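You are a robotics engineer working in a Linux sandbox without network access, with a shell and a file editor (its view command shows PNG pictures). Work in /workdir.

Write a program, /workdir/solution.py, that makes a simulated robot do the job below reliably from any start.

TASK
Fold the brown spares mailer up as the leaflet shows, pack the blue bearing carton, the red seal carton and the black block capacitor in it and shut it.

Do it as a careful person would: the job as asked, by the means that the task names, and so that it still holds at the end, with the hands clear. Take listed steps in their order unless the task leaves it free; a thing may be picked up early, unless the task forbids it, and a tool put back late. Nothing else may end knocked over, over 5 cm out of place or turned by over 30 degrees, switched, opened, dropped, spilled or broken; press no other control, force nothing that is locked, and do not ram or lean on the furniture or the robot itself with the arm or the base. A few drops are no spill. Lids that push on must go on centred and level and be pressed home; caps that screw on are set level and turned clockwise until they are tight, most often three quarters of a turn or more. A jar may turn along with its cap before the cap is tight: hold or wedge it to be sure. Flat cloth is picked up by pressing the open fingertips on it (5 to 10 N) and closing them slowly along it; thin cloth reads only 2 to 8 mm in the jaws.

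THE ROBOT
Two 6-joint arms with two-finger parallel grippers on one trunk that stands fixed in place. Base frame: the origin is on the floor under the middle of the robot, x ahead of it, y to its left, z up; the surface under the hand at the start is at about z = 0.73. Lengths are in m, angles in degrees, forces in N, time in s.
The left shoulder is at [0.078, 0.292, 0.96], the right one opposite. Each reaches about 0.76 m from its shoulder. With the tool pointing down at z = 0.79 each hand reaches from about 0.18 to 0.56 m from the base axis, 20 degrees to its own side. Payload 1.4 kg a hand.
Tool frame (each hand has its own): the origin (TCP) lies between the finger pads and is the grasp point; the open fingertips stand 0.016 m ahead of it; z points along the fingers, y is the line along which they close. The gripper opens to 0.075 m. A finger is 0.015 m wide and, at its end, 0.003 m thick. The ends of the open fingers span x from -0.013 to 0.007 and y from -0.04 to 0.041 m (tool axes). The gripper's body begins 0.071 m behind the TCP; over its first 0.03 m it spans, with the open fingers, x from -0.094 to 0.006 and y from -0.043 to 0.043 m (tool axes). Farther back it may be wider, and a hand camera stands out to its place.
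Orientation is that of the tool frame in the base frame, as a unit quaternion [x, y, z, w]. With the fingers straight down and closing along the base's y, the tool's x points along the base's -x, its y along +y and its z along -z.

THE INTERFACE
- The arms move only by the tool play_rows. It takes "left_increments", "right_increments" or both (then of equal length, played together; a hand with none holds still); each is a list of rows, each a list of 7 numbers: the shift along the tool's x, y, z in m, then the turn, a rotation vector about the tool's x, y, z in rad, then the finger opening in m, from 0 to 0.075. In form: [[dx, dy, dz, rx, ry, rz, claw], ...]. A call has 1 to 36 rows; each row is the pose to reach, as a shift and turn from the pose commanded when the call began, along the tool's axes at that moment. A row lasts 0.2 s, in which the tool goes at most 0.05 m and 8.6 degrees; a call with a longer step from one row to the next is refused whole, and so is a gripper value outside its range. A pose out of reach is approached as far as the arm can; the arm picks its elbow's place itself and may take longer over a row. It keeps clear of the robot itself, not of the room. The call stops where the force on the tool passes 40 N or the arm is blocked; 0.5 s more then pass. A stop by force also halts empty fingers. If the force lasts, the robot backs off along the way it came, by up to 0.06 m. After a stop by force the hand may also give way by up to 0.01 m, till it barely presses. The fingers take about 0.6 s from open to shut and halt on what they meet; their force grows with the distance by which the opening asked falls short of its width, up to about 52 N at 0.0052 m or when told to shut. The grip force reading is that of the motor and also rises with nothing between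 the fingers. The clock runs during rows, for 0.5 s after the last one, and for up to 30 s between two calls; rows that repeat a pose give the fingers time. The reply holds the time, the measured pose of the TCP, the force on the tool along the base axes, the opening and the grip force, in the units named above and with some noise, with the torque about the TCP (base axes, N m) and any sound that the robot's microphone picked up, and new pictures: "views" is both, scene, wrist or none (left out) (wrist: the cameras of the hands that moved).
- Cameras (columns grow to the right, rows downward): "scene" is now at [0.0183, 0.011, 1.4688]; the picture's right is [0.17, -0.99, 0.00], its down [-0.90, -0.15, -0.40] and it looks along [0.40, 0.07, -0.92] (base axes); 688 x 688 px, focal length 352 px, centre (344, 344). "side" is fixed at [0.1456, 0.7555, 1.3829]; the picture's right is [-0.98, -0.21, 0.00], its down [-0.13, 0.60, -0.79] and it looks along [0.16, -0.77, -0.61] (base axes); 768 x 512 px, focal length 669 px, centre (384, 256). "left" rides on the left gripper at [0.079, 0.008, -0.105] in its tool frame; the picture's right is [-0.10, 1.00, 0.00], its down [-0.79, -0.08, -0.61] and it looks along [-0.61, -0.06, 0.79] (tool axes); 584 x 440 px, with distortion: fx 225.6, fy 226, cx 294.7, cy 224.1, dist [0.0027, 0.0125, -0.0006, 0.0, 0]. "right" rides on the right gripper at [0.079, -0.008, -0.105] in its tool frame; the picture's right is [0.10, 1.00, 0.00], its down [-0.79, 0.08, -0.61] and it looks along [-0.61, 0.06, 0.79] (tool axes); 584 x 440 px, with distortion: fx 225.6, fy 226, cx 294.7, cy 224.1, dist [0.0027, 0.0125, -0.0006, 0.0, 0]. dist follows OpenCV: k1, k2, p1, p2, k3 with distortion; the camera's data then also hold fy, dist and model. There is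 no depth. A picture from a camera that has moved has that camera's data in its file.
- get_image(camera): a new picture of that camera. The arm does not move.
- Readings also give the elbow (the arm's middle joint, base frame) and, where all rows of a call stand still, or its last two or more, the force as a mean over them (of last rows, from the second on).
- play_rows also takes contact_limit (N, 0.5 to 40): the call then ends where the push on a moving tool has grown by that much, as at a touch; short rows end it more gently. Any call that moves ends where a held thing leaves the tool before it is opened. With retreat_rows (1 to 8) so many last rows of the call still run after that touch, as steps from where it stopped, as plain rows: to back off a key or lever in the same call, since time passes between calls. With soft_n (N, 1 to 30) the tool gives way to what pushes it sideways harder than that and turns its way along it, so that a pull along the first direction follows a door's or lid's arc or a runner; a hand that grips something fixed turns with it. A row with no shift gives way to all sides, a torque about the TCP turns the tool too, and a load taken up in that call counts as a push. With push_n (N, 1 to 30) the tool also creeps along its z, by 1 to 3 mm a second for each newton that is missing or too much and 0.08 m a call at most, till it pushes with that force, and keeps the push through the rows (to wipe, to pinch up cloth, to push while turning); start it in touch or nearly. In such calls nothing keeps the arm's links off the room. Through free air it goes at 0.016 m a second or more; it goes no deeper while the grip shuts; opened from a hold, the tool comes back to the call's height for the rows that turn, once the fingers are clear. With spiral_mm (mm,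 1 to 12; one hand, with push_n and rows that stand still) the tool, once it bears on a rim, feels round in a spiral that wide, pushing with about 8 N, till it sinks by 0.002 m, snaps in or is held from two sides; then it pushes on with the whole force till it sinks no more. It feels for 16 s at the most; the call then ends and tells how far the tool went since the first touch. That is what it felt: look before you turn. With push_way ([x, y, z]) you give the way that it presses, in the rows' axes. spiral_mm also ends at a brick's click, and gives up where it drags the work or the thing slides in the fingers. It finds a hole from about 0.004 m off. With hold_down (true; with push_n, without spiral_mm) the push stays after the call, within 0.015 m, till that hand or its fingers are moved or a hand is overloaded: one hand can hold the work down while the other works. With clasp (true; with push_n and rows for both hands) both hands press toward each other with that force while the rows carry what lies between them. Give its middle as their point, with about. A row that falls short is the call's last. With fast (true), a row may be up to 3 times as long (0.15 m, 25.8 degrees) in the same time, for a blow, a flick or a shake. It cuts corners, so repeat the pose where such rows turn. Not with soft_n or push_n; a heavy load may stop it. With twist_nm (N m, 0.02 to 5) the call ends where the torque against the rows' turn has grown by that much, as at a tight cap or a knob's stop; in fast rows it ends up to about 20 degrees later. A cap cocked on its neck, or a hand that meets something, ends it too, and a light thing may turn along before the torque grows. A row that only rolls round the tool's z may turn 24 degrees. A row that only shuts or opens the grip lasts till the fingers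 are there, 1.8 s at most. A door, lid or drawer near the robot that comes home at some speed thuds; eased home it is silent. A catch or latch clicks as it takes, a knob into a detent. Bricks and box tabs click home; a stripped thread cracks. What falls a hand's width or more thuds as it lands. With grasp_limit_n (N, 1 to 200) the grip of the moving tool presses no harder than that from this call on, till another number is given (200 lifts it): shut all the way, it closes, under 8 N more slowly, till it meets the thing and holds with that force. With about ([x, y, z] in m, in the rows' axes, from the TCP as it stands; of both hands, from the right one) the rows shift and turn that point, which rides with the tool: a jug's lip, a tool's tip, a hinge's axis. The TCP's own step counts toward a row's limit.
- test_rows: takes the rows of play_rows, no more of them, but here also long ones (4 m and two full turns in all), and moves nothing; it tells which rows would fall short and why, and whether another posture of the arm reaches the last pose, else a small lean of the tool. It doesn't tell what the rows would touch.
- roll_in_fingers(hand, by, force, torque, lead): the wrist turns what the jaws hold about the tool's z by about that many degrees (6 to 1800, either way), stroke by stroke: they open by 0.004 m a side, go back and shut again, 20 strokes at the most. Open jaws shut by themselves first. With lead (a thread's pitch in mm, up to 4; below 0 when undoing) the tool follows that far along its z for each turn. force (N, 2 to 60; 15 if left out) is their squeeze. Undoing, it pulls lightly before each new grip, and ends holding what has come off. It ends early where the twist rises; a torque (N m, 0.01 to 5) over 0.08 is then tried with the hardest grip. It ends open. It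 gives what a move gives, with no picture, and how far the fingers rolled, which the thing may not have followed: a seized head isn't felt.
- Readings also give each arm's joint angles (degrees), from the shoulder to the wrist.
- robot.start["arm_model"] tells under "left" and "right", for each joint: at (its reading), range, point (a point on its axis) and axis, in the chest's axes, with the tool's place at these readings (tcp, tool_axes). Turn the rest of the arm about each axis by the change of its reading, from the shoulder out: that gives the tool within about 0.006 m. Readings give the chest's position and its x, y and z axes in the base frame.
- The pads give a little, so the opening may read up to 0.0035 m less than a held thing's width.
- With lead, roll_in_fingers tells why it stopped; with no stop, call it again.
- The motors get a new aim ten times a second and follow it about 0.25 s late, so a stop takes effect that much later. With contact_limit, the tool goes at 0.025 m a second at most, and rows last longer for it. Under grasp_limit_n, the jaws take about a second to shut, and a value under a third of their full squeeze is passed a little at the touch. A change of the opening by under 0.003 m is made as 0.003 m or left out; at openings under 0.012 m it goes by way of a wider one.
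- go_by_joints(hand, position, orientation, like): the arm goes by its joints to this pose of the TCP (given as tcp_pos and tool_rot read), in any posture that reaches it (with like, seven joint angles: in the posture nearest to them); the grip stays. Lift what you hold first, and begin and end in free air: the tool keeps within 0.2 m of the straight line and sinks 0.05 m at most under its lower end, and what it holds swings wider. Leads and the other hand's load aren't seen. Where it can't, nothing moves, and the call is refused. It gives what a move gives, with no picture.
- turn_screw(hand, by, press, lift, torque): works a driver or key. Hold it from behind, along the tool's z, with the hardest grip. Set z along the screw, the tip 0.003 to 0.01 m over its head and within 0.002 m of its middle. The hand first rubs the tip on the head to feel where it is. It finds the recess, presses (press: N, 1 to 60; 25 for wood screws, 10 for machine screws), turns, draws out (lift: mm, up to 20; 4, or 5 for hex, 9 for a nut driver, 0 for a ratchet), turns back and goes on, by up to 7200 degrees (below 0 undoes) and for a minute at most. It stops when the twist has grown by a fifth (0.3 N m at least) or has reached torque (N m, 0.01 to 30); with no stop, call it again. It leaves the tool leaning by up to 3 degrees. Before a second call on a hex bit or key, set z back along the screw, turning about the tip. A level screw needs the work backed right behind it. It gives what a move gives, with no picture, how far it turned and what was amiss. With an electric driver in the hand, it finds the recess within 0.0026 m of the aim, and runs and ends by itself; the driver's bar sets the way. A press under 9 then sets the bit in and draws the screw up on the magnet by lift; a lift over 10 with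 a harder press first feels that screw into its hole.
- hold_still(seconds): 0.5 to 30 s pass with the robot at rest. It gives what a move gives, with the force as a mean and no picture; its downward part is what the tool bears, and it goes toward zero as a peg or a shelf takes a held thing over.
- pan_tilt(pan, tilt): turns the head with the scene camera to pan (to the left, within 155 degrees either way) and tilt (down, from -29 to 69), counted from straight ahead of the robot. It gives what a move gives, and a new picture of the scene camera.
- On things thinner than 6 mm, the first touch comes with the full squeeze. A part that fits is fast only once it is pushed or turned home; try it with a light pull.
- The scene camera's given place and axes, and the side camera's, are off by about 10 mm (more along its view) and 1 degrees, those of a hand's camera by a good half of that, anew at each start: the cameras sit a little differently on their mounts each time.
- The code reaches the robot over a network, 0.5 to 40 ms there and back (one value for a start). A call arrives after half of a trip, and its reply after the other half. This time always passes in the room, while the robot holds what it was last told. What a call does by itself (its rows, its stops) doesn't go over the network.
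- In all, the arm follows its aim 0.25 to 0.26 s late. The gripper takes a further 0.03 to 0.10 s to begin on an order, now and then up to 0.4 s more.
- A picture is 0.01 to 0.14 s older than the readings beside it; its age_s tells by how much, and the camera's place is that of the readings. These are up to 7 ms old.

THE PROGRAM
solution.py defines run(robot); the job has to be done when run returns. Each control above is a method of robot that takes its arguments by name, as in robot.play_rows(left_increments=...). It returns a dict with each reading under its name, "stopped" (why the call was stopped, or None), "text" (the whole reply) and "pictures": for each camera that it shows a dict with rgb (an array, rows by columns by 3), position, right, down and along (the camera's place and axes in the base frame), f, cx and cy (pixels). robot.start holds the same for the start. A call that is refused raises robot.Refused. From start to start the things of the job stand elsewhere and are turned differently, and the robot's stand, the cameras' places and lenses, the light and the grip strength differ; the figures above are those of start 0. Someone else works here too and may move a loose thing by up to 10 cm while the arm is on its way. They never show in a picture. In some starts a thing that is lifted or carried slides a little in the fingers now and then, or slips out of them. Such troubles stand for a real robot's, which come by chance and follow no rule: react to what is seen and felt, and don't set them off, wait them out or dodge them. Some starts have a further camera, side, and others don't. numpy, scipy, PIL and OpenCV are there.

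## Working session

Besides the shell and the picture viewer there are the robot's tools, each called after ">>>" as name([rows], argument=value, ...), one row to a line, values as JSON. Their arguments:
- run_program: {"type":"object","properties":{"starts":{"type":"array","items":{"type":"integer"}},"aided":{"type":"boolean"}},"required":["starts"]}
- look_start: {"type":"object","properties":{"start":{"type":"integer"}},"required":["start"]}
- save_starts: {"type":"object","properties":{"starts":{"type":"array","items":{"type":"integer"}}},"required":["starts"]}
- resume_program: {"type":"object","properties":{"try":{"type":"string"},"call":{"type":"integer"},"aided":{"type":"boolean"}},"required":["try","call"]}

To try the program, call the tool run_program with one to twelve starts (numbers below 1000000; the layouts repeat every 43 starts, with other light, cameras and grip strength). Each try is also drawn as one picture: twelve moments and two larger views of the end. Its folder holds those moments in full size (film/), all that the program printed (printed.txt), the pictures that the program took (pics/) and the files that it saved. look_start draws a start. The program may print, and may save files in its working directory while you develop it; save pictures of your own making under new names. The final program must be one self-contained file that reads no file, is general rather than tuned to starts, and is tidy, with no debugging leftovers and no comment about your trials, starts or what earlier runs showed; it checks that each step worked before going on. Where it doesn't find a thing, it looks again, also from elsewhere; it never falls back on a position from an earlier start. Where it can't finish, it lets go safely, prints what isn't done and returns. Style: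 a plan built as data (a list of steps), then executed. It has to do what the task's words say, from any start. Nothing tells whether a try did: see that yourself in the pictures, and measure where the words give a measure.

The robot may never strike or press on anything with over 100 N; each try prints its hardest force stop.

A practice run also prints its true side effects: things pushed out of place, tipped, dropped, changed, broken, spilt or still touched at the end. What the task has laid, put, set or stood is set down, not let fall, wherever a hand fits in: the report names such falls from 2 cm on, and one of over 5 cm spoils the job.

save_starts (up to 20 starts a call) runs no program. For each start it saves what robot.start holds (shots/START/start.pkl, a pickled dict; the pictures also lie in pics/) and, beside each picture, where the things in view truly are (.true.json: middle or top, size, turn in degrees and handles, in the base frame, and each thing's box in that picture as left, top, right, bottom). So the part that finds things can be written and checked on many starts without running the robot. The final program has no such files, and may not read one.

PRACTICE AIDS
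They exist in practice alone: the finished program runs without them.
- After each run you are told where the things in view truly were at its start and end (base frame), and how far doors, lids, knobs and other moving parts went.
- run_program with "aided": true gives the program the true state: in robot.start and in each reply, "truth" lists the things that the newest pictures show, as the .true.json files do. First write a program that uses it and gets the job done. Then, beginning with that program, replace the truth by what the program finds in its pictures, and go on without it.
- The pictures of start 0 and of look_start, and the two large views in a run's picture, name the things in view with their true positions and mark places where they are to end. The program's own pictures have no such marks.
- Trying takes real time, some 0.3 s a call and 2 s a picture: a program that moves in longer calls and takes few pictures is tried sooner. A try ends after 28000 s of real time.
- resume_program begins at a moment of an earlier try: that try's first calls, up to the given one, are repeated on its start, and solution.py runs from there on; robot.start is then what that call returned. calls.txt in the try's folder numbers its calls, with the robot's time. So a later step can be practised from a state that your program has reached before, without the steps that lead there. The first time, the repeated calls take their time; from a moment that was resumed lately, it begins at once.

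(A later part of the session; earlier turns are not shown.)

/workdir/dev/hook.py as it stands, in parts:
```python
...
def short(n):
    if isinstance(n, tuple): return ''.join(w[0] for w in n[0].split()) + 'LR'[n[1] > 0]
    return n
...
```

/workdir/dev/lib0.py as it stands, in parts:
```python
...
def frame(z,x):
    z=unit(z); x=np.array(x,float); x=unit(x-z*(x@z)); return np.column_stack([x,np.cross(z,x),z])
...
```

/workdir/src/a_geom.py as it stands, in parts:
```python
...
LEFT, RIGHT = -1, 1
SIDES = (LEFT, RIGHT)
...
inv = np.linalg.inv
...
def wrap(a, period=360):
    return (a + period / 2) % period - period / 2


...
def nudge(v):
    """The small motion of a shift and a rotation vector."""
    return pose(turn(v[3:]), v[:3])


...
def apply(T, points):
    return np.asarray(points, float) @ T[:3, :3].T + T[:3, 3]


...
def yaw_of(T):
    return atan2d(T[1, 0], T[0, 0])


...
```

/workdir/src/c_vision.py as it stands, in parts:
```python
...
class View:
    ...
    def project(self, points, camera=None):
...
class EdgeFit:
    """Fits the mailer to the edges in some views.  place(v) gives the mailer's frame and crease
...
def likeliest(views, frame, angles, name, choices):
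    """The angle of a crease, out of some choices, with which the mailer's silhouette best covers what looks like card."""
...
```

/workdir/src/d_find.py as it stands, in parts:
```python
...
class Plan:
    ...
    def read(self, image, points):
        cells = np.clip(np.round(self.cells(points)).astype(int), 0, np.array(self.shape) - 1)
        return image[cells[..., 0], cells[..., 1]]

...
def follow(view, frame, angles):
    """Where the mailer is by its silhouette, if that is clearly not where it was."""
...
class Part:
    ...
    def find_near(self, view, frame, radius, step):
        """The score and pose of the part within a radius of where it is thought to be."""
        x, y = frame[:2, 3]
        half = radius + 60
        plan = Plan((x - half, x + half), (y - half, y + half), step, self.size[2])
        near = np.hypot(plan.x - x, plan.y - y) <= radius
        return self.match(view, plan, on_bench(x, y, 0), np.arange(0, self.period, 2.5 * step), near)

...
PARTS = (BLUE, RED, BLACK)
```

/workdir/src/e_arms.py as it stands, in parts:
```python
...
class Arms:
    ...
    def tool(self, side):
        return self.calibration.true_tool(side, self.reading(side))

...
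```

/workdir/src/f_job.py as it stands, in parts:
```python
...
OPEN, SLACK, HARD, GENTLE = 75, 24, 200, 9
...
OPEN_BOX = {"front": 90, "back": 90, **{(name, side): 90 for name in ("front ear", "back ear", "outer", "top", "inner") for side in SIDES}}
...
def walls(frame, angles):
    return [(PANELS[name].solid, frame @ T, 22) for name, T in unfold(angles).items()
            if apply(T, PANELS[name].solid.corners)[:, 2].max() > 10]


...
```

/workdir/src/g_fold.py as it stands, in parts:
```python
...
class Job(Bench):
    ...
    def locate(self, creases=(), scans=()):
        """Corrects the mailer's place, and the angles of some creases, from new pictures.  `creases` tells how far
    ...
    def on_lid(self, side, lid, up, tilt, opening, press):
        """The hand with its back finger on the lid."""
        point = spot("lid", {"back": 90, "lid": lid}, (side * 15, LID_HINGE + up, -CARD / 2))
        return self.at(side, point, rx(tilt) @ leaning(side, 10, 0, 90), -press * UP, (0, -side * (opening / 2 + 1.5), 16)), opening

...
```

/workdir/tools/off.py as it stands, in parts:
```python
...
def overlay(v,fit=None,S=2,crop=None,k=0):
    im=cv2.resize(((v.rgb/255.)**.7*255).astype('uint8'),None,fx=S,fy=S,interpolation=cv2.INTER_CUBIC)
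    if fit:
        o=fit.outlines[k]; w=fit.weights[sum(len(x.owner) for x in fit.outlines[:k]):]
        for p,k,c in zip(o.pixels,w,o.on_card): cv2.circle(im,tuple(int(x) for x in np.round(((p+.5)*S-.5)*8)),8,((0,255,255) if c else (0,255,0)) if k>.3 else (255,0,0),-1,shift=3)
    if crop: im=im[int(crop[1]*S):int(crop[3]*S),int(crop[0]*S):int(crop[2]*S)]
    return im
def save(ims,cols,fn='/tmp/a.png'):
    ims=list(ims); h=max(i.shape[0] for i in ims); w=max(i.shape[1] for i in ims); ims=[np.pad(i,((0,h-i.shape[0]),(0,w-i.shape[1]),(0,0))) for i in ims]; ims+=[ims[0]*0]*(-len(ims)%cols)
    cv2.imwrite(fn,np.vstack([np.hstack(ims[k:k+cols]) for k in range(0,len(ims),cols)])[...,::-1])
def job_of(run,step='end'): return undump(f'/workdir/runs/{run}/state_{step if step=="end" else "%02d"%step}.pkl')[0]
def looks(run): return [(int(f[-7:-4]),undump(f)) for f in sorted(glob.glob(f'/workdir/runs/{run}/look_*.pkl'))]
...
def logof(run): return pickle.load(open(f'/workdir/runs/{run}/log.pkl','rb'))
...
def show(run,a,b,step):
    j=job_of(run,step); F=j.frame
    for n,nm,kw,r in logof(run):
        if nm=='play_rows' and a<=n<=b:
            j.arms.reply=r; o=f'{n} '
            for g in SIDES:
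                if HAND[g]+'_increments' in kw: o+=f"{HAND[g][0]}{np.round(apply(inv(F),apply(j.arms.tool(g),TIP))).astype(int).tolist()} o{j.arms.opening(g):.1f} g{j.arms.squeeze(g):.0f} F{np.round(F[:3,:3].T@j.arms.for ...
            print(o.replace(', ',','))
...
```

```bash
cd /workdir && cat src/e_arms.py src/f_job.py
```

```text
# ---------------------------------------------------------------- the robot

SCENE = 0
CAMERAS = {SCENE: "scene", **HAND}
SAG = np.array([0, 0.07, 0.04, 0.4, 0, 0])


class Failed(Exception):
    """A step did not come out as it should."""


def expect(condition, complaint):
    if not condition:
        raise Failed(complaint)


def sag(side, q):
    """How far the joints give under the arm's weight beyond what their motors read."""
    T, places, ways = arm_at(side, q)
    centres = np.array([places[1:3].mean(0), places[2:4].mean(0), places[3], places[4], apply(T, (-35, 0, -100))])
    masses = np.array([1.5, 1.2, 0.5, 0.5, 1.0]) * (np.array([1, 2, 2, 3, 5]) >= np.arange(6)[:, None])
    levers = masses @ centres - masses.sum(1, keepdims=True) * places
    return SAG * -9.8e-3 * np.cross(ways, levers)[:, 2]


class Calibration:
    """Learns from pictures of the flat blank how the joints and the cameras really sit."""

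    def __init__(self):
        self.joints = {side: np.zeros(6) for side in SIDES}
        self.mounts = {camera: np.zeros(6) for camera in CAMERAS}
        self.frames, self.sightings = [], []

    def true_tool(self, side, reading):
        q = joints_for(side, reading)[0]
        return arm_at(side, q + self.joints[side] + sag(side, q))[0]

    def tool_to_ask(self, side, T):
        q = joints_for(side, T)[0]
        return T @ inv(arm_at(side, q)[0]) @ arm_at(side, q - self.joints[side] - sag(side, q))[0]

    def camera(self, camera, given, reading):
        if camera != SCENE:
            given = self.true_tool(camera, reading) @ inv(reading) @ given
        return given @ nudge(self.mounts[camera])

    def add(self, view, seen_from, covariance):
        """Notes from where a camera sees the blank, as it lies at the last of the frames."""
        noise = covariance + np.diag([0.4] * 3 + [0.15] * 3) ** 2
        self.sightings.append((view.camera, view.given, view.reading, len(self.frames) - 1,
                               inv(self.frames[-1]) @ seen_from, inv(np.linalg.cholesky(noise))))

    def solve(self):
        """Fits joints, mounts and frames to all sightings; returns how well these agree."""
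        start = [frame.copy() for frame in self.frames]
        spread = np.array([3] * 12 + [12, 12, 12, 1.5, 1.5, 1.5] + [8, 8, 8, 1, 1, 1] * 2 + [100] * 3 * len(start))

        def misses(v):
            self.joints = dict(zip(SIDES, v[:12].reshape(2, 6)))
            self.mounts = dict(zip((SCENE, *SIDES), v[12:30].reshape(3, 6)))
            self.frames = [frame @ nudge((x, y, 0, 0, 0, yaw)) for frame, (x, y, yaw) in zip(start, v[30:].reshape(-1, 3))]
            return np.concatenate([v / spread] + [scale @ nudge_of(inv(self.camera(*taken)) @ self.frames[number] @ seen)
                                                  for *taken, number, seen, scale in self.sightings])

        def weigh(miss, part):
            sizes = (miss[len(spread):].reshape(-1, 6) ** 2).mean(1)
            return np.r_[np.ones(len(spread)), np.repeat(1 / (1 + part * sizes / 4), 6)]

        v = np.r_[[*self.joints.values(), *(self.mounts[c] for c in (SCENE, *SIDES))]].ravel()
        v = np.r_[v, np.zeros(3 * len(start))]
        for _ in range(3):
            v = gauss_newton(misses, v, weigh)[0]
        return np.sqrt((misses(v)[len(spread):].reshape(-1, 6) ** 2).mean(1))


class Arms:
    """Moves and reads the robot in corrected poses.  A waypoint is a pose, an opening or a pair of both."""

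    def __init__(self, robot):
        self.robot, self.reply = robot, robot.start
        self.calibration, self.hues = Calibration(), {}
        self.asked = {side: self.reading(side) for side in SIDES}
        self.claw = {side: min(self.opening(side), 75) for side in SIDES}
        self.clicks = 0

    def call(self, name, **arguments):
        try:
            self.reply = getattr(self.robot, name)(**arguments)
        except self.robot.Refused as refusal:
            raise Failed(f"the robot refused a move ({refusal})")
        self.clicks += "click" in str(self.reply.get("heard", ""))

    def reading(self, side):
        return pose(Rotation.from_quat(self.reply[HAND[side] + "_tool_rot"]).as_matrix(),
                    np.multiply(self.reply[HAND[side] + "_tcp_pos"], 1000))

    def tool(self, side):
        return self.calibration.true_tool(side, self.reading(side))

    def aim(self, side):
        return self.calibration.true_tool(side, self.asked[side])

    def opening(self, side):
        return self.reply[HAND[side] + "_opening"] * 1000

    def squeeze(self, side):
        return self.reply[HAND[side] + "_finger_force"]

    def force(self, side):
        return np.array(self.reply[HAND[side] + "_force"])

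    def completed(self, side, waypoint, T, opening):
        """The pose and the opening to ask for at a waypoint, which keeps what it does not tell."""
        if np.isscalar(waypoint):
            return T, waypoint
        if isinstance(waypoint, tuple):
            waypoint, opening = waypoint
        return self.calibration.tool_to_ask(side, waypoint), opening

    def rows(self, paths, speed, spin):
        """The waypoints of the hands cut into rows that keep in step, and for each row its waypoint's number."""
        last = {side: (self.asked[side], self.claw[side]) for side in paths}
        rows, numbers = {side: [] for side in paths}, []
        for i in range(max(map(len, paths.values()))):
            ends = {side: self.completed(side, path[min(i, len(path) - 1)], *last[side]) for side, path in paths.items()}
            legs = [nudge_of(inv(last[side][0]) @ ends[side][0]) for side in paths]
            count = int(np.ceil(max(max(norm(leg[:3]) / speed, norm(leg[3:]) / spin, 0.1) for leg in legs) / 0.2))
            for side in paths:
                (A, a), (B, b) = last[side], ends[side]
                rows[side] += [(between(A, B, k / count), a + (b - a) * k / count) for k in range(1, count + 1)]
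            last, numbers = ends, numbers + [i] * count
        return rows, numbers

    def play(self, rows, **options):
        """Plays rows of poses and openings.  Returns the number of the row in which they were stopped, or None."""
        for first in range(0, len(rows[min(rows)]), 36):
            increments = {}
            for side, steps in rows.items():
                back = inv(self.asked[side])
                increments[HAND[side] + "_increments"] = [
                    [*map(float, nudge_of(back @ T) * np.repeat([1e-3, np.pi / 180], 3)), float(np.clip(claw, 0, 75)) / 1000]
                    for T, claw in steps[first:first + 36]]
            self.call("play_rows", **increments, **options)
            stop = self.reply["stopped"] and re.search(r"row (\d+)", self.reply["stopped"])
            count = int(stop[1]) if stop else 36
            for side, steps in rows.items():
                self.asked[side], self.claw[side] = steps[:first + count][-1]
                if self.reply["stopped"] or self.astray(side):
                    self.asked[side] = self.reading(side)
            if self.reply["stopped"]:
                return min(first + count, len(steps)) - 1
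        return None

    def move(self, paths, speed=150, spin=35, dwell=0, may_stop=False, laden=False, **options):
        """Plays the waypoints of one hand or both, and returns whether they were played to the end.  Card that snaps
        away from the fingers stops the robot as a lost load would; only a laden hand takes that for one."""
        for _ in range(4):
            rows, numbers = self.rows(paths, speed, spin)
            row = self.play({side: steps + steps[-1:] * dwell for side, steps in rows.items()}, **options)
            if row is None:
                return True
            if laden or "left the tool" not in self.reply["stopped"]:
                break
            number = numbers[min(row, len(numbers) - 1)]
            paths = {side: path[min(number, len(path) - 1):] for side, path in paths.items()}
        expect(may_stop, self.reply["stopped"])
        return False

    def astray(self, side):
        """Whether the last rows of a hand fell short of what was asked."""
        miss = nudge_of(inv(self.asked[side]) @ self.reading(side))
        return any(key.startswith(HAND[side]) and "out of reach" in key for key in self.reply) and norm(miss) > 4

    def view(self, camera):
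        view = View(self.robot.get_image(camera=CAMERAS[camera])["pictures"][CAMERAS[camera]])
        view.camera, view.reading = camera, None if camera == SCENE else self.reading(camera)
        view.pose = self.calibration.camera(camera, view.given, view.reading)
        view.blockers = [(BEAM, np.eye(4))] + [body for side in SIDES for body in
                                               arm_solids(side, self.tool(side), self.opening(side), side != camera)]
        if camera not in self.hues:
            self.hues[camera] = guess_hues(view)
        view.bench, view.card = self.hues[camera]
        return view
# ---------------------------------------------------------------- the job

WORK, SWING = on_bench(385, 0, -90), on_bench(310, 0, -90)
MIDDLE = np.array([0, 55.0, 0])
DOWN = axes(-UP, np.array([-1.0, 0, 0]))
OPEN, SLACK, HARD, GENTLE = 75, 24, 200, 9
PACK_TILT, GRIP_TILTS = 30, (30, 15, 0, 38, 45, -15, -30, 52, -40)
OPEN_BOX = {"front": 90, "back": 90, **{(name, side): 90 for name in ("front ear", "back ear", "outer", "top", "inner") for side in SIDES}}
LOOKOUTS = ((270, 330, 970), (250, 130, 985), (420, 250, 985))
TOUCHES = [(side * x, y) for side in SIDES for x, y in ((193, 0), (125, 0), (55, 0), (60, -83), (60, 83), (55, 170), (45, 240))]
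CALIBRATION_POSES = (((150, -40, 150), 0, (0, 0, 0)), ((170, 0, 130), 0, (0, 0, 90)), ((100, -50, 100), 0, (30, 0, 90)),
                     ((130, 40, 110), 0, (52, 25, 0)), ((200, 0, 80), 0, (52, 0, 0)), ((130, 14, 100), 38, (0, 0, 0)),
                     ((70, 50, 130), 0, (70, 0, 90)), ((110, -70, 100), 0, (32, 0, 60)))


def ready(side):
    return placed((270, -270 * side, 930), DOWN)


def aside(side):
    return placed((270, -330 * side, 970), DOWN)


def raised(T, height):
    return shift(z=height) @ T


def walls(frame, angles):
    return [(PANELS[name].solid, frame @ T, 22) for name, T in unfold(angles).items()
            if apply(T, PANELS[name].solid.corners)[:, 2].max() > 10]


def apart(A, B):
    """The distance and the angle between two poses."""
    return norm((A - B)[:3, 3]), norm(turn_of(inv(A) @ B))


class Bench:
    """What is where on the bench, and how to get the blank and the parts into place."""

    def __init__(self, robot):
        self.arms = Arms(robot)
        self.frame, self.angles = WORK, dict.fromkeys(PANELS, 0.0)
        self.places, self.packed, self.holds = {}, [], {}
        self.attempt = 0
        self.plan = whole_bench(5)
        self.top = self.clear = np.zeros(self.plan.shape, bool)

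    def at(self, side, point, R, force=None, offset=TIP):
        """A tool pose given in the mailer's frame, pushing with a force."""
        T = self.frame @ placed(point, R, offset)
        return T if force is None else loaded(side, T, self.frame[:3, :3] @ force, offset)

    def go(self, side, *waypoints, **options):
        return self.arms.move({side: waypoints}, **options)

    def settle(self, side, T, opening):
        """Goes to a pose in free air and makes up for what the joints' friction leaves."""
        self.go(side, (T, opening), dwell=1)
        for _ in range(2):
            miss = (T - self.arms.tool(side))[:3, 3]
            if 1.5 < norm(miss) < 12:
                self.go(side, shift(*miss) @ self.arms.aim(side), dwell=1)

    def both(self, path, **options):
        return self.arms.move({side: path(side) for side in SIDES}, **options)

    def close(self, side, limit=HARD):
        """Shuts the fingers till they rest, and returns their opening."""
        for _ in range(5):
            self.go(side, 0, grasp_limit_n=limit, may_stop=True)
            if self.arms.squeeze(side) > 0.5 * min(limit, 30) or self.arms.opening(side) < 1:
                break
        return self.arms.opening(side)

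    def press(self, side, force):
        """Bears down with a force, going by what is felt."""
        for _ in range(3):
            missing = force - self.arms.force(side)[2]
            if abs(missing) > 2.5:
                self.go(side, loaded(side, self.arms.aim(side), -missing * UP), dwell=1)

    def land(self, side, T, force):
        """Lowers the open hand till it feels the card near T, and bears down there.  Returns the height over T."""
        self.settle(side, raised(T, 4.5), OPEN)
        for _ in range(7):
            self.go(side, raised(self.arms.aim(side), -1.5), speed=20)
            if self.arms.force(side)[2] > 4:
                break
        height = (self.arms.tool(side) - T)[2, 3]
        self.go(side, loaded(side, raised(T, height), -force * UP), speed=40, dwell=1)
        return height

    def views(self, cameras=(SCENE, *SIDES)):
        return [self.arms.view(camera) for camera in cameras]

    def free(self, side, T, opening, things=()):
        """Whether an arm can take a pose without touching the robot's beam or the things."""
        if spare(side, T) < 5:
            return False
        points = np.vstack([apply(P, solid.points) for solid, P in arm_solids(side, T, opening)])
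        return BEAM.gap(np.eye(4), points) > 15 and all(solid.gap(P, points) > gap for solid, P, gap in things)

    def withdraw(self, side):
        """A hand lets go and backs away."""
        T = self.arms.tool(side)
        self.holds.pop(side, None)
        self.go(side, (T, self.arms.opening(side)), may_stop=True)
        self.go(side, min(self.arms.opening(side) + 38, OPEN), grasp_limit_n=HARD, may_stop=True)
        if T[2, 3] < BENCH + 170:
            self.go(side, raised(T @ shift(z=-80), 30), speed=100, may_stop=True)
        self.go(side, ready(side), may_stop=True)

    def recover(self):
        for side in SIDES:
            if side not in self.holds:
                self.withdraw(side)

    def let_go(self):
        for side in SIDES:
            self.withdraw(side)

    # ---- looking round

    def find_blank(self):
        self.both(lambda side: [(aside(side), OPEN)], grasp_limit_n=HARD)
        for pan, tilt in ((0, 58), (-20, 55), (20, 55), (0, 45)):
            self.arms.call("pan_tilt", pan=pan, tilt=tilt)
            self.arms.hues.clear()
            frame = find_blank(self.arms.view(SCENE))
            if frame is not None:
                self.frame = frame
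                return
        raise Failed("the blank is not to be seen")

    def calibrate(self):
        """Looks at the blank from many postures, to learn where hands and cameras really are."""
        calibration = self.arms.calibration
        views = self.views()
        for (x, y, z), tilt, lean in CALIBRATION_POSES:
            self.both(lambda side: [WORK @ placed((side * x, y, z), rx(tilt) @ leaning(side, *lean))], dwell=2)
            views += self.views(SIDES)
        self.both(lambda side: [aside(side)], dwell=2)
        views += self.views([SCENE])
        before, after = find_blank(views[0]), find_blank(views[-1])
        expect(before is not None and after is not None, "the blank is not to be seen")
        expect(max(apart(before, after)) < 3, "the blank was moved")
        calibration.frames.append(after)
        earlier = list(calibration.sightings)
        for search in (40, 0):
            calibration.sightings = list(earlier)
            for view in views:
                view.pose = calibration.camera(view.camera, view.given, view.reading)
                seen_from, fit = sight_blank(view, calibration.frames[-1], search * (view.camera != SCENE))
                if fit.share > 0.45 and fit.support > 25:
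                    calibration.add(view, seen_from, fit.covariance)
            misses = calibration.solve()[len(earlier):]
        self.frame = calibration.frames[-1]
        for camera in CAMERAS:
            self.arms.hues[camera] = measure_hues([view for view in views if view.camera == camera], self.frame)
        expect((misses < 2.5).sum() >= 14, "the pictures of the blank do not agree")

    def find_parts(self, parts):
        """Finds parts anywhere on the bench, from other postures if need be.  Returns the last views."""
        for x, y, z in LOOKOUTS:
            self.both(lambda side: [placed((x, -y * side, z), DOWN)], dwell=2)
            views = self.views()
            found = {part: part.search(views) for part in parts}
            self.places.update({part: place for part, (score, place) in found.items() if score > 0.45})
            parts = [part for part in parts if found[part][0] <= 0.45]
            if not parts:
                return views
        raise Failed(f"the {parts[0].name} is not to be seen")

    def survey(self):
        """Finds the parts and maps the bench top."""
        plan, views = self.plan, self.find_parts(PARTS)
        bare = np.any([(view.benchness(colours) > 0.75) & shown for view in views
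                       for colours, shown in [view.plan(plan.grid)]], axis=0)
        bare = cv2.medianBlur(bare.astype(np.uint8), 3)
        _, labels, stats, _ = cv2.connectedComponentsWithStats(cv2.morphologyEx(bare, cv2.MORPH_OPEN, np.ones((3, 3))))
        points = plan.grid[(labels > 0) & (stats[labels, cv2.CC_STAT_AREA] * plan.step ** 2 > 2e4)][:, :2]
        expect(len(points), "the bench is not to be seen")
        ours = plan.mask(footprint(self.frame) + [part.footprint(T) for part, T in self.places.items()], 15)
        self.top = plan.mask([points[ConvexHull(points).vertices]])
        self.clear = self.top & (ours | (bare > 0))

    def span(self):
        """From where to where the bench is clear straight ahead of the robot."""
        ahead, xs = np.abs(self.plan.y[0]) < 140, self.plan.x[:, 0]
        edge = xs[(self.top[:, ahead].mean(1) > 0.5).argmax()]
        return edge, xs[((self.clear[:, ahead].mean(1) < 0.65) & (xs > edge + 300) | (xs == xs[-1])).argmax()]

    # ---- the parts

    def obstacles(self, but=None):
        """The bodies that stand on the bench, each with its pose and the gap to keep from it."""
        return [(part.solid, T, 7) for part, T in self.places.items() if part is not but] + walls(self.frame, self.angles)

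    def grips(self, part, place, any_way=False):
        """The ways in which the part's hand can take it, as a pose in the part's frame and a width, the easiest
        first.  To be packed, it must be taken squarely across its first size with the hand at the packing tilt."""
        side, things = part.side, self.obstacles(part) + ([] if any_way else walls(WORK, OPEN_BOX))
        for askew, tilt in product((0, 12, -12), GRIP_TILTS) if any_way else [(0, PACK_TILT)]:
            grips = [(placed((0, 0, 2.5 + 6.5 * abs(sind(tilt))), rz(yaw + askew) @ rx(tilt) @ leaning(side)), part.size[yaw // 90 % 2])
                     for yaw in range(0, 360, 90 if any_way else part.period)]
            for grip, width in sorted(grips, key=lambda pair: apart(ready(side), place @ pair[0])[1]):
                above = raised(place @ grip, 70)
                way = [place @ grip, above] + [between(above, ready(side), share) for share in (0.3, 0.6)]
                if all(self.free(side, T, width + SLACK, things) for T in way):
                    yield grip, width

    def handy(self, part, place):
        return next(self.grips(part, place), None) is not None

    def take(self, part, any_way=False):
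        """Picks a part up, looking for it from just above.  Returns the grip."""
        side = part.side
        for _ in range(4):
            place = self.places[part]
            grip, width = next(self.grips(part, place, any_way), (None, 0))
            expect(width, f"the {part.name} lies where the hand cannot take it")
            self.go(side, (raised(place @ grip, 70), width + SLACK), dwell=2)
            view = self.arms.view(side)
            score, seen = part.find_near(view, part.find_near(view, place, 130, 4)[1], 8, 1)
            if score < 0.35:
                self.go(side, ready(side))
                self.find_parts([part])
                continue
            turned = wrap(yaw_of(seen) - yaw_of(place), part.period)
            self.places[part] = on_bench(*seen[:2, 3], yaw_of(place) + turned)
            if apart(place, seen)[0] < 15 and abs(turned) < 12:
                break
        else:
            raise Failed(f"the {part.name} is not where it was seen")
        T = self.places[part] @ grip
        self.settle(side, raised(T, 32), width + SLACK)
        down = self.go(side, raised(self.arms.aim(side), -32), speed=25, contact_limit=6, may_stop=True)
        if not (down or self.arms.tool(side)[2, 3] < T[2, 3] + 4) or not -4 < self.close(side, GENTLE) - width < 4 + 3 * any_way:
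            self.go(side, width + SLACK)
            self.go(side, raised(T, 70))
            raise Failed(f"the hand missed the {part.name}")
        return grip

    def carry(self, part, *waypoints, **options):
        opening = self.arms.opening(part.side)
        done = self.go(part.side, *waypoints, may_stop=True, laden=True, **options)
        expect(done and self.arms.opening(part.side) > opening - 7, f"the {part.name} slipped out")

    def room(self, part):
        """Where on the bench a part is out of the way of all that happens to the blank."""
        plan, frames = self.plan, self.drag_path() + [on_bench(x, 0, -90) for x in (310, 350, 385)]
        swept = [shape for frame in frames for shape in footprint(frame)] + [np.array(oblong(345, 445, -320, 320))]
        return ~plan.mask(swept, 50) & (-part.side * plan.y > 205) & (np.hypot(plan.x - 60, plan.y + 300 * part.side) < 560)

    def ways_aside(self, part, grip):
        """Places where a part is in nobody's way and handy for packing, the best first, each with the way there."""
        side, plan, start = part.side, self.plan, self.places[part]
        others = plan.mask([other.footprint(T) for other, T in self.places.items() if other is not part])
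        crowding = np.maximum(60 - plan.distance(~self.clear), 0) * 2 + np.maximum(80 - plan.distance(others), 0) * 2
        cost = (np.hypot(plan.x - start[0, 3], plan.y - start[1, 3]) * 0.1 + crowding + 2 * plan.distance(self.room(part))
                + np.maximum(np.abs(np.hypot(plan.x - 60, plan.y + 300 * side) - 410) - 110, 0))
        for i, turned in product(np.argsort(cost, axis=None)[:900:6], (0, 45, -45, 90, -90)):
            x, y = plan.x.flat[i], plan.y.flat[i]
            place = on_bench(x, y, atan2d(y + 300 * side, x - 60) - atan2d(*-grip[1::-1, 0]) + turned)
            way = [raised(between(start, place, share) @ grip, 35) for share in np.linspace(0, 1, 5)]
            if (self.free(side, place @ grip, OPEN, self.obstacles(part)) and self.handy(part, place)
                    and all(self.free(side, T, OPEN) for T in way[:0:-1])):
                yield place, way

    def move_aside(self, part):
        """Puts a part where it is in nobody's way and handy for packing, unless it lies so already."""
        side = part.side
        if self.plan.read(self.plan.distance(self.room(part)), self.places[part][:3, 3]) < 12 and self.handy(part, self.places[part]):
            return
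        grip = self.take(part, any_way=True)
        place, way = next(self.ways_aside(part, grip), (self.places[part], []))
        self.carry(part, *way, raised(place @ grip, 10), speed=120)
        self.places[part] = place
        self.go(side, place @ grip, speed=25, contact_limit=4, may_stop=True)
        self.go(side, self.arms.opening(side) + SLACK)
        self.go(side, raised(place @ grip, 70), ready(side))
        expect(way, f"there is no room for the {part.name}")

    # ---- squaring the blank

    def goal(self):
        return on_bench(np.clip(self.span()[0] + 75, 365, 410), 0, -90)

    def drag_path(self):
        """Poses of the blank on its way to where it is folded, short of what stands behind it."""
        start, goal = (T @ shift(*MIDDLE) for T in (self.frame, self.goal()))
        distance, angle = apart(start, goal)
        path = [between(start, goal, share) @ shift(*-MIDDLE) for share in np.linspace(0, 1, 2 + int(max(distance / 25, angle / 9)))]
        limit = max(self.span()[1] - 15, *(np.vstack(footprint(T))[:, 0].max() for T in (path[0], path[-1])))
        return [shift(x=min(0, limit - np.vstack(footprint(T))[:, 0].max())) @ T for T in path]

    def drag_ways(self, side, path):
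        """For each place where a hand may press on the blank, its poses for as far as it can follow the path."""
        things = self.obstacles()
        for point in TOUCHES:
            way = (placed(p, WORK[:3, :3] @ rx(np.interp(p[0], (350, 620), (0, 35))) @ leaning(side, 20))
                   for p in (apply(T, (*point, CARD)) for T in path))
            yield list(takewhile(lambda T: self.free(side, T, 0, things), way))

    def best_drag(self, path):
        """The ways of both hands that get the blank farthest along its path."""
        def abreast(poses):
            return poses[0][1, 3] - poses[1][1, 3] > 130

        pairs = (list(takewhile(abreast, zip(*ways))) for ways in product(*(self.drag_ways(side, path) for side in SIDES)))
        best = max(pairs, key=lambda pair: len(pair) and len(pair) - abs(apart(*pair[0])[0] - 270) / 150)
        expect(len(best) > 1, "the hands cannot drag the blank")
        return dict(zip(SIDES, zip(*best)))

    def drag(self, ways):
        """Both hands press on the blank and take it along, correcting their lag and their push at each waypoint."""
        def onward(side, a, b):
            A, B = ways[side][a], ways[side][b]
            catch_up = shift(*np.clip(0.7 * (A - self.arms.tool(side))[:2, 3], -12, 12))
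            return [loaded(side, catch_up @ B @ inv(A) @ self.arms.aim(side), 0.8 * (self.arms.force(side)[2] - 8) * UP)]

        self.both(lambda side: [(raised(ways[side][0], 60), 0), raised(ways[side][0], 10)])
        self.both(lambda side: [ways[side][0]], speed=30)
        stops = [0, 0, *range(len(ways[LEFT])), -1, -1]
        for a, b in zip(stops, stops[1:]):
            self.both(lambda side: onward(side, a, b), speed=80)
        self.both(lambda side: [self.arms.tool(side), raised(self.arms.tool(side), 60)], speed=80)

    def find_flat(self):
        """Finds the flat blank anew."""
        views = self.views()
        frame = find_blank(views[0])
        expect(frame is not None, "the blank is not to be seen")
        fit = EdgeFit(views, lambda v: (frame @ nudge((v[0], v[1], 0, 0, 0, v[2])), {}), (10, 10, 3), (8, 5, 4, 4))
        self.frame = fit.frame

    def square_blank(self):
        """Drags the blank with the fingertips to the middle of the bench, its lid away from the robot."""
        for _ in range(8):
            self.both(lambda side: [aside(side)], dwell=1)
            self.find_flat()
            distance, angle = apart(self.frame, self.goal())
            if distance < 12 and angle < 4:
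                return
            self.drag(self.best_drag(self.drag_path()))
        raise Failed("the blank does not stay where it is dragged")
```

```bash
cd /workdir && cat > /tmp/t.py <<'E'
exec(open('/workdir/tools/off.py').read())
L=dict(looks('084_start5'))
d=L[427]; V=d['views']
print({short(k):round(v) for k,v in d['angles'].items()})
SH={**OPEN_BOX,'lid':90,'tuck':90,('wing',LEFT):90,('wing',RIGHT):90}
for s in SIDES: SH['top',s]=82; SH['inner',s]=98
for lid0 in (90,80,70):
  for cre in ({'lid':8},):
    fr=follow(V[0],d['frame'],SH)
    def place(v): return fr @ nudge((v[0], v[1], 0, 0, 0, v[2])), {**SH,'lid':lid0+v[3]}
    fit=EdgeFit(V,place,(8,8,3,8),(12,9,6,4,4))
    print(lid0,fit.v,fit.share,fit.support,fit.frame[:2,3],yaw_of(fit.frame))
    if lid0==90: F=fit
print(likeliest(V,F.frame,SH,'lid',range(10,91,5)))
ims=[]
for k,v in enumerate(V):
    c=v.project(apply(F.frame,[(0,0,30)]))[0]; r=(70,150,150)[k]; S=(4.3,2,2)[k]
    ims.append(overlay(v,F,S,(max(c[0]-r,0),max(c[1]-r,0),c[0]+r,c[1]+r),k))
save(ims,3)
E
python /tmp/t.py
```

```text
{'base': 0, 'front': 91, 'back': 89, 'lid': 90, 'tuck': 90, 'feL': 89, 'beL': 89, 'wL': 90, 'oL': 94, 'tL': 95, 'iL': 95, 'feR': 92, 'beR': 90, 'wR': 90, 'oR': 93, 'tR': 89, 'iR': 102}
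90 [ 0.2 -8.7  1.3 -5.1] 0.4162063317408077 221.42176848610967 [377.5   4.8] -89.01586170957195
80 [ 0.2 -8.7  1.3  4.9] 0.416480625222213 221.56769261821734 [377.5   4.8] -89.0128664720044
70 [-0.  -8.8  1.4 -0.8] 0.33138177467881413 232.63000582452753 [377.4   5.1] -88.98351219412002
90
```

View /tmp/a.png

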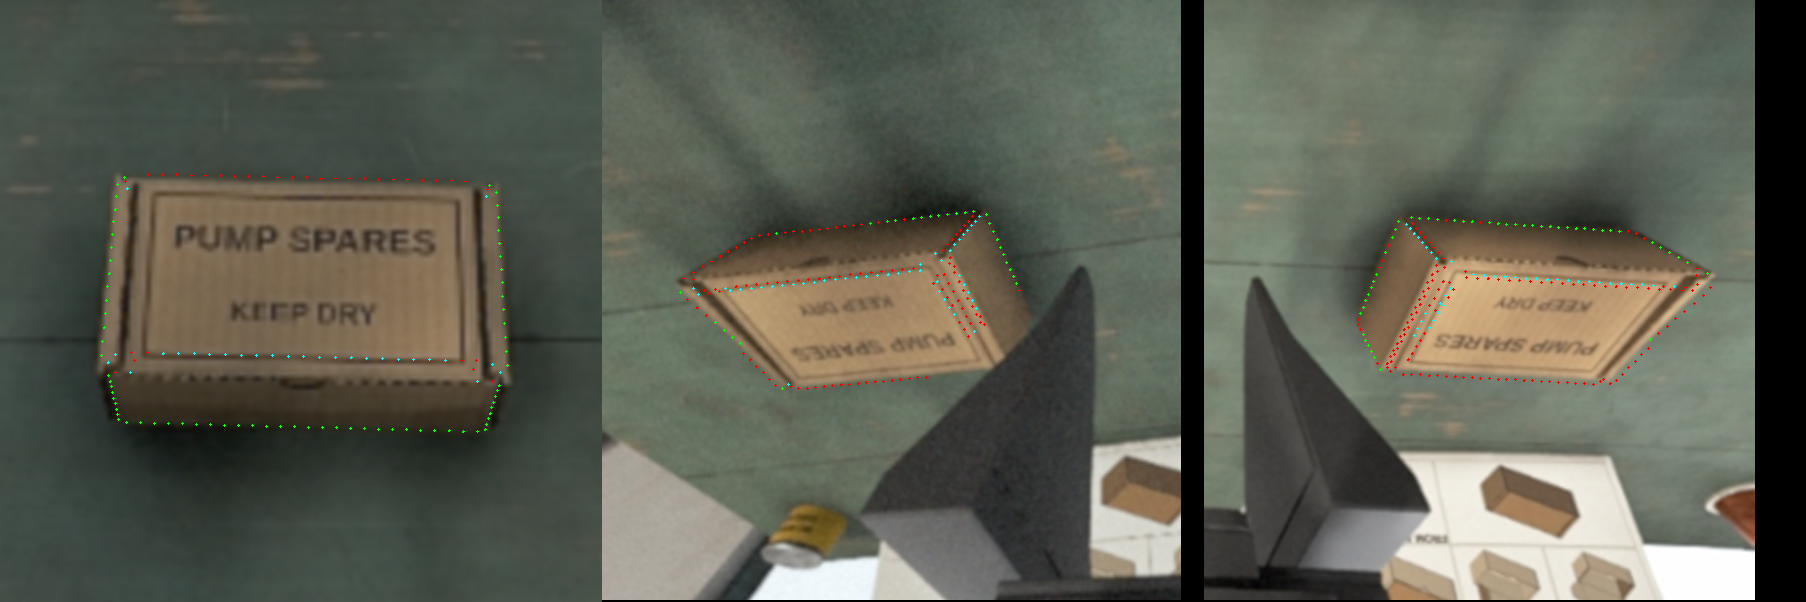

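```bash
cd /workdir && cat > /tmp/t.py <<'E'
exec(open('/workdir/tools/off.py').read())
ims=[]
for run in ('082_start5','082_start0'):
  for n,d in looks(run):
    if not (d['step'].startswith('pack') or d['step']=='hold the lid') or d['caller']!='locate': continue
    V=d['views']; fr,an=locate(V,d['frame'],d['angles'],{'lid':5})
    v=V[0]; v.blockers+=[(s,T) for s,T,_ in walls(fr,an)]
    o=[]
    for p in PARTS:
        sc,T=p.find_near(v,fr,75,2); L=inv(fr)@T
        o.append(f'{p.name[:3]} {sc:.2f} {L[0,3]:.0f},{L[1,3]:.0f},{wrap(yaw_of(L),p.period):.0f}')
    print(run,n,d['step'][:14],' | '.join(o))
    c=v.project(apply(fr,[(0,0,30)]))[0]; ims.append(overlay(v,None,3,(c[0]-55,c[1]-50,c[0]+55,c[1]+40)))
save(ims,6)
d=dict(looks('084_start5'))[427]
E
python /tmp/t.py
```

```text
082_start5 300 pack the blue  blu -0.10 -1,-73,-44 | red -0.05 -1,-73,-44 | bla -0.07 -15,-73,56
082_start5 313 pack the black blu 0.24 -43,4,-8 | red -0.05 -7,-73,-43 | bla -0.07 -3,-73,57
082_start5 327 pack the red s blu 0.50 -45,2,-4 | red -0.05 -9,-73,-44 | bla -0.07 -7,-73,56
082_start5 347 pack the red s blu 0.48 -45,2,-4 | red -0.05 -13,-73,-44 | bla -0.07 1,-73,56
082_start5 367 hold the lid blu 0.44 -43,4,11 | red 0.28 3,1,-44 | bla -0.06 -11,-73,56
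082_start5 373 hold the lid blu 0.36 -43,2,-4 | red 0.29 1,-3,11 | bla -0.07 -16,-73,56
082_start0 362 pack the blue  blu -0.11 2,-73,-44 | red -0.06 2,-73,-44 | bla -0.07 -2,-73,56
082_start0 377 pack the black blu 0.21 -41,4,-9 | red -0.06 16,-73,-44 | bla -0.07 -14,-73,56
082_start0 400 pack the red s blu 0.27 -41,3,2 | red -0.03 6,-75,37 | bla -0.03 6,-75,-53
082_start0 414 hold the lid blu 0.35 -43,3,2 | red 0.44 -1,3,2 | bla -0.04 6,-75,-53
082_start0 429 hold the lid blu 0.35 -43,3,2 | red 0.39 -1,3,2 | bla -0.03 6,-75,-53
082_start0 444 hold the lid blu 0.35 -41,3,2 | red 0.41 -0,5,7 | bla -0.03 6,-75,-53
082_start0 459 hold the lid blu 0.38 -41,3,-3 | red 0.42 -0,5,7 | bla -0.03 6,-75,-53
```

View /tmp/a.png

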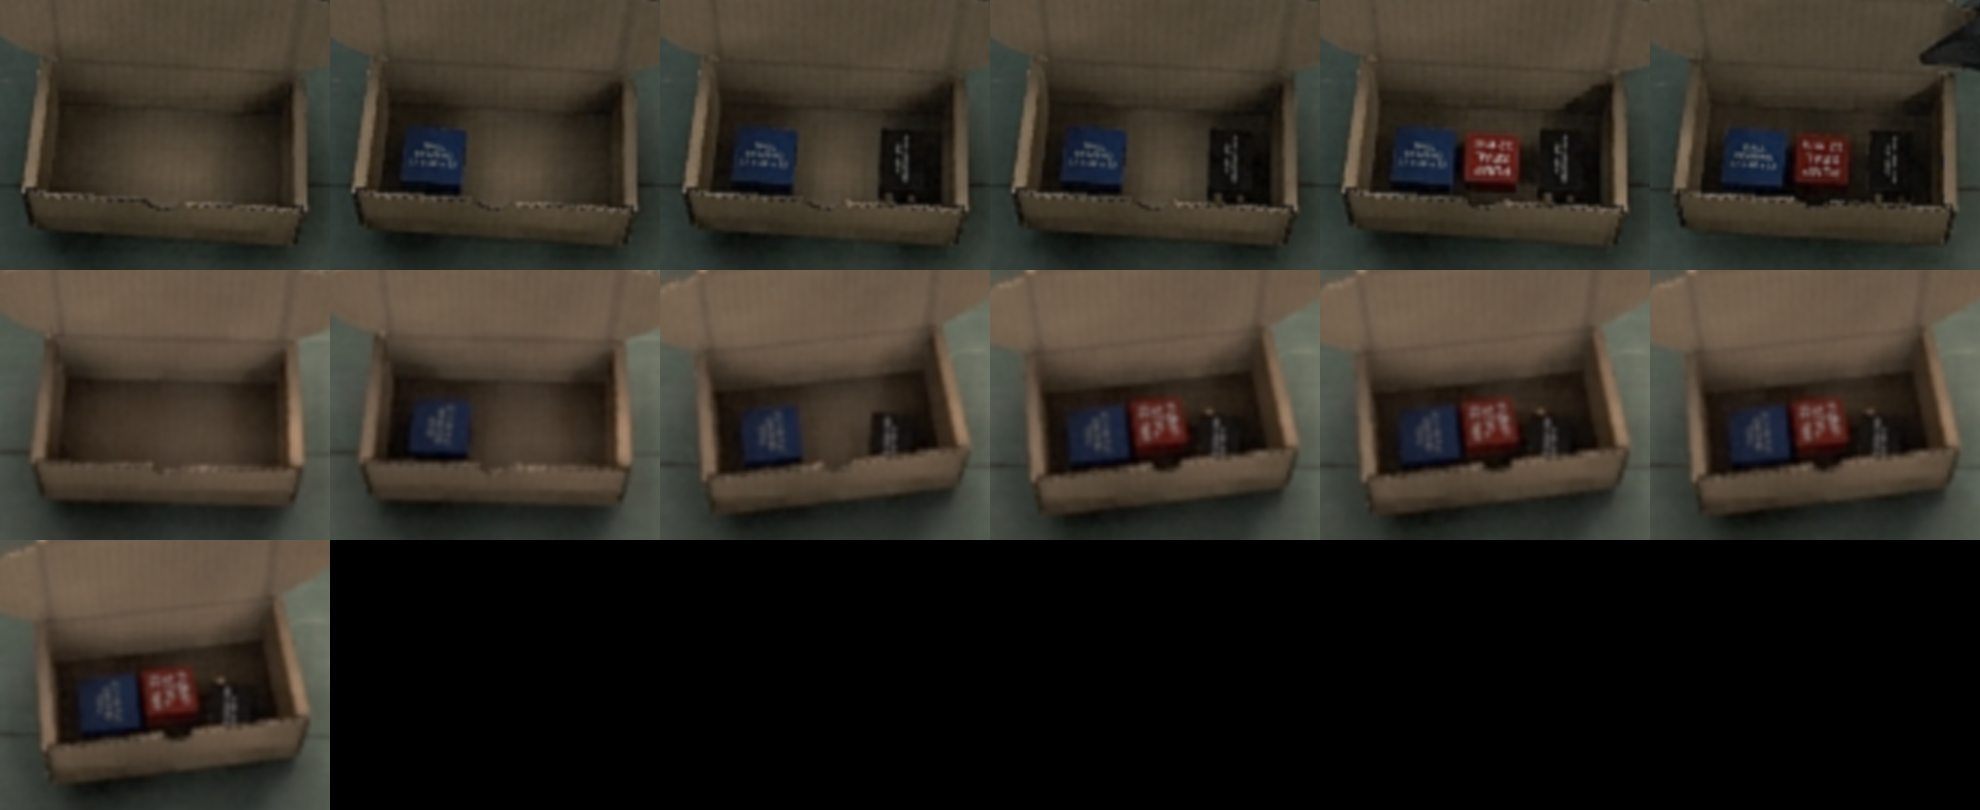

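```bash
cd /workdir && cat > /tmp/t.py <<'E'
exec(open('/workdir/tools/off.py').read())
show('084_start5',417,425,28)
j=job_of('084_start5',28)
for n,nm,kw,r in logof('084_start5'):
    if nm=='play_rows' and 421<=n<=423:
        j.arms.reply=r; print(n,(j.arms.tool(LEFT)-j.on_lid(LEFT,90,72,0,OPEN,0)[0])[:3,3])
show('082_start5',300,367,22)
E
python /tmp/t.py; sed -n 1,264p src/a_geom.py | grep -n "def \|^[A-Z_]* =" 
```

```text
417 l[-15,19,156] o60.3 g0 F[0,-1,1] 
418 l[-17,-24,78] o42.2 g2 F[0,0,3] 
419 l[-17,-25,77] o42.2 g2 F[0,0,4] 
421 l[-13,-53,66] o75.1 g0 F[-1,1,2] 
423 l[-14,-56,63] o75.1 g1 F[2,2,13] 
424 l[-264,-118,199] o74.7 g0 F[0,0,-1] 
421 [ 6.1 -1.7 -0.1]
423 [ 3.6 -0.9 -2.7]
301 l[-213,110,76] o67.7 g0 F[1,0,0] 
303 l[-210,110,39] o67.7 g0 F[-1,0,-1] 
304 l[-210,110,7] o67.7 g0 F[-1,0,0] 
305 l[-210,109,6] o44.0 g6 F[1,0,0] 
306 l[-43,-3,45] o44.0 g6 F[-1,0,-1] 
307 l[-44,-1,18] o44.0 g6 F[0,-1,0] 
308 l[-44,-1,14] o44.0 g7 F[-1,0,0] 
309 l[-43,0,15] o48.8 g0 F[-2,0,0] 
310 l[-268,-121,199] o48.8 g0 F[-1,0,0] 
314 r[241,121,76] o56.6 g0 F[0,-1,0] 
316 r[241,118,38] o56.6 g0 F[-1,0,0] 
317 r[239,118,38] o56.6 g0 F[1,-1,0] 
318 r[238,116,7] o56.6 g0 F[0,-1,0] 
319 r[238,118,7] o31.8 g12 F[0,0,2] 
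320 r[54,0,44] o31.8 g12 F[0,-1,0] 
321 r[53,2,16] o31.8 g12 F[-1,1,0] 
322 r[54,2,13] o31.8 g12 F[1,0,1] 
323 r[53,2,13] o36.6 g0 F[-1,0,0] 
324 r[275,-109,197] o36.6 g0 F[0,-1,0] 
328 l[-367,78,77] o62.2 g0 F[0,1,-1] 
330 l[-366,75,39] o62.2 g0 F[1,0,0] 
331 l[-367,74,38] o62.2 g0 F[-1,0,0] 
332 l[-366,74,6] o62.2 g0 F[-1,0,0] 
333 l[-366,74,5] o37.4 g11 F[0,0,0] 
334 l[-129,-67,110] o23.3 g0 F[1,0,0] 
338 l[-130,-67,110] o23.3 g0 F[0,0,0] 
339 l[-130,-67,110] o61.1 g0 F[-1,0,0] 
340 l[-130,-108,208] o61.1 g0 F[0,1,-1] 
341 l[-267,-121,201] o61.1 g0 F[0,-1,-1] 
342 r[277,-108,195] o36.6 g0 F[0,0,0] 
343 r[278,-108,195] o74.7 g0 F[0,0,0] 
344 r[275,-108,196] o74.7 g0 F[1,1,0] 
348 l[-366,73,75] o61.1 g0 F[1,0,-1] 
350 l[-268,-120,200] o61.1 g0 F[-1,1,-1] 
351 l[-328,-122,239] o61.1 g0 F[0,0,0] r[335,-107,236] o74.7 g0 F[0,0,-1] 
355 l[-210,-36,77] o61.1 g0 F[2,0,0] 
357 l[-209,-36,38] o61.1 g0 F[0,0,0] 
358 l[-209,-37,6] o61.1 g0 F[1,-1,1] 
359 l[-210,-37,6] o37.7 g7 F[-1,0,0] 
360 l[5,-3,46] o37.7 g8 F[0,-1,0] 
361 l[5,-1,15] o37.7 g8 F[0,-1,0] 
362 l[5,0,10] o37.7 g7 F[1,1,2] 
363 l[6,0,10] o42.5 g0 F[-1,0,0] 
364 l[-268,-119,200] o42.5 g0 F[0,-1,0] 
16:SIDES = (LEFT, RIGHT)
17:HAND = {LEFT: "left", RIGHT: "right"}
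18:BENCH = 730.0
19:TIP = (0, 0, 16)
20:UP = np.array([0, 0, 1.0])
27:def sind(a):
31:def cosd(a):
35:def atan2d(y, x):
39:def wrap(a, period=360):
43:def unit(v):
48:def cross(a, b):
52:def turn(vector):
60:def turn_of(R):
64:def rx(a):
68:def ry(a):
72:def rz(a):
76:def pose(R=np.eye(3), p=(0, 0, 0)):
82:def shift(x=0, y=0, z=0):
86:def about(R, point):
92:def nudge(v):
97:def nudge_of(T):
101:def between(A, B, part):
106:def apply(T, points):
110:def on_bench(x, y, yaw):
114:def yaw_of(T):
118:def axes(z, x):
125:def placed(point, R, offset=TIP):
130:def leaning(side, lean=0, toward=0, roll=0):
140:    def __init__(self, corners):
147:    def gap(self, T, points):
151:    def hit(self, T, origin, rays, grown=0.0):
162:def block(xs, ys, zs):
166:def drum(axis, centre, radius, ends):
173:JOINT_LOW = np.array([-148, -88, 2, -88, 2, -118.0])
174:JOINT_HIGH = np.array([173, 118, 175, 88, 178, 118.0])
175:JOINT_STIFFNESS = np.array([330, 360, 450, 16, 14, 11.0]) * 1000
180:def shoulder(side):
184:def joints_for(side, T):
203:def arm_at(side, q):
208:    def way(a):
223:def spare(side, T):
229:def loaded(side, T, force, offset=TIP):
237:def finger_part(rows, way):
241:FINGER_ROWS = ((16, -7, 6.5, 3), (0, -17, 7, 5), (-10, -27, 7, 7), (-30, -46, 7, 15),
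243:FINGER = {way: [finger_part(FINGER_ROWS[a:b], way) for a, b in ((0, 3), (2, 5), (4, 8))] for way in (-1, 1)}
244:PALM = [Solid(block((-97, 10), (-50, 50), (-90, -71))), Solid(drum(2, (-44, 0), 31, (-200, -90)))]
245:CAMERA_MOUNT = [Solid(block((-15, 80), (-10, 10), (-134, -122))), Solid(block((66, 103), (-22, 22), (-140, -102)))]
246:WRIST = [Solid(drum(0, (0, 0), 32, (-92, -36)) + block((-92, -36), (-32, 32), (-50,))),
248:LIMB = Solid(drum(2, (0, 0), 45, (-25, 270)))
249:BEAM = Solid(block((-80, 155), (-430, 430), (795, 880)))
252:def arm_solids(side, T, opening, camera=True):
256:    def link(start, end, origin):
```

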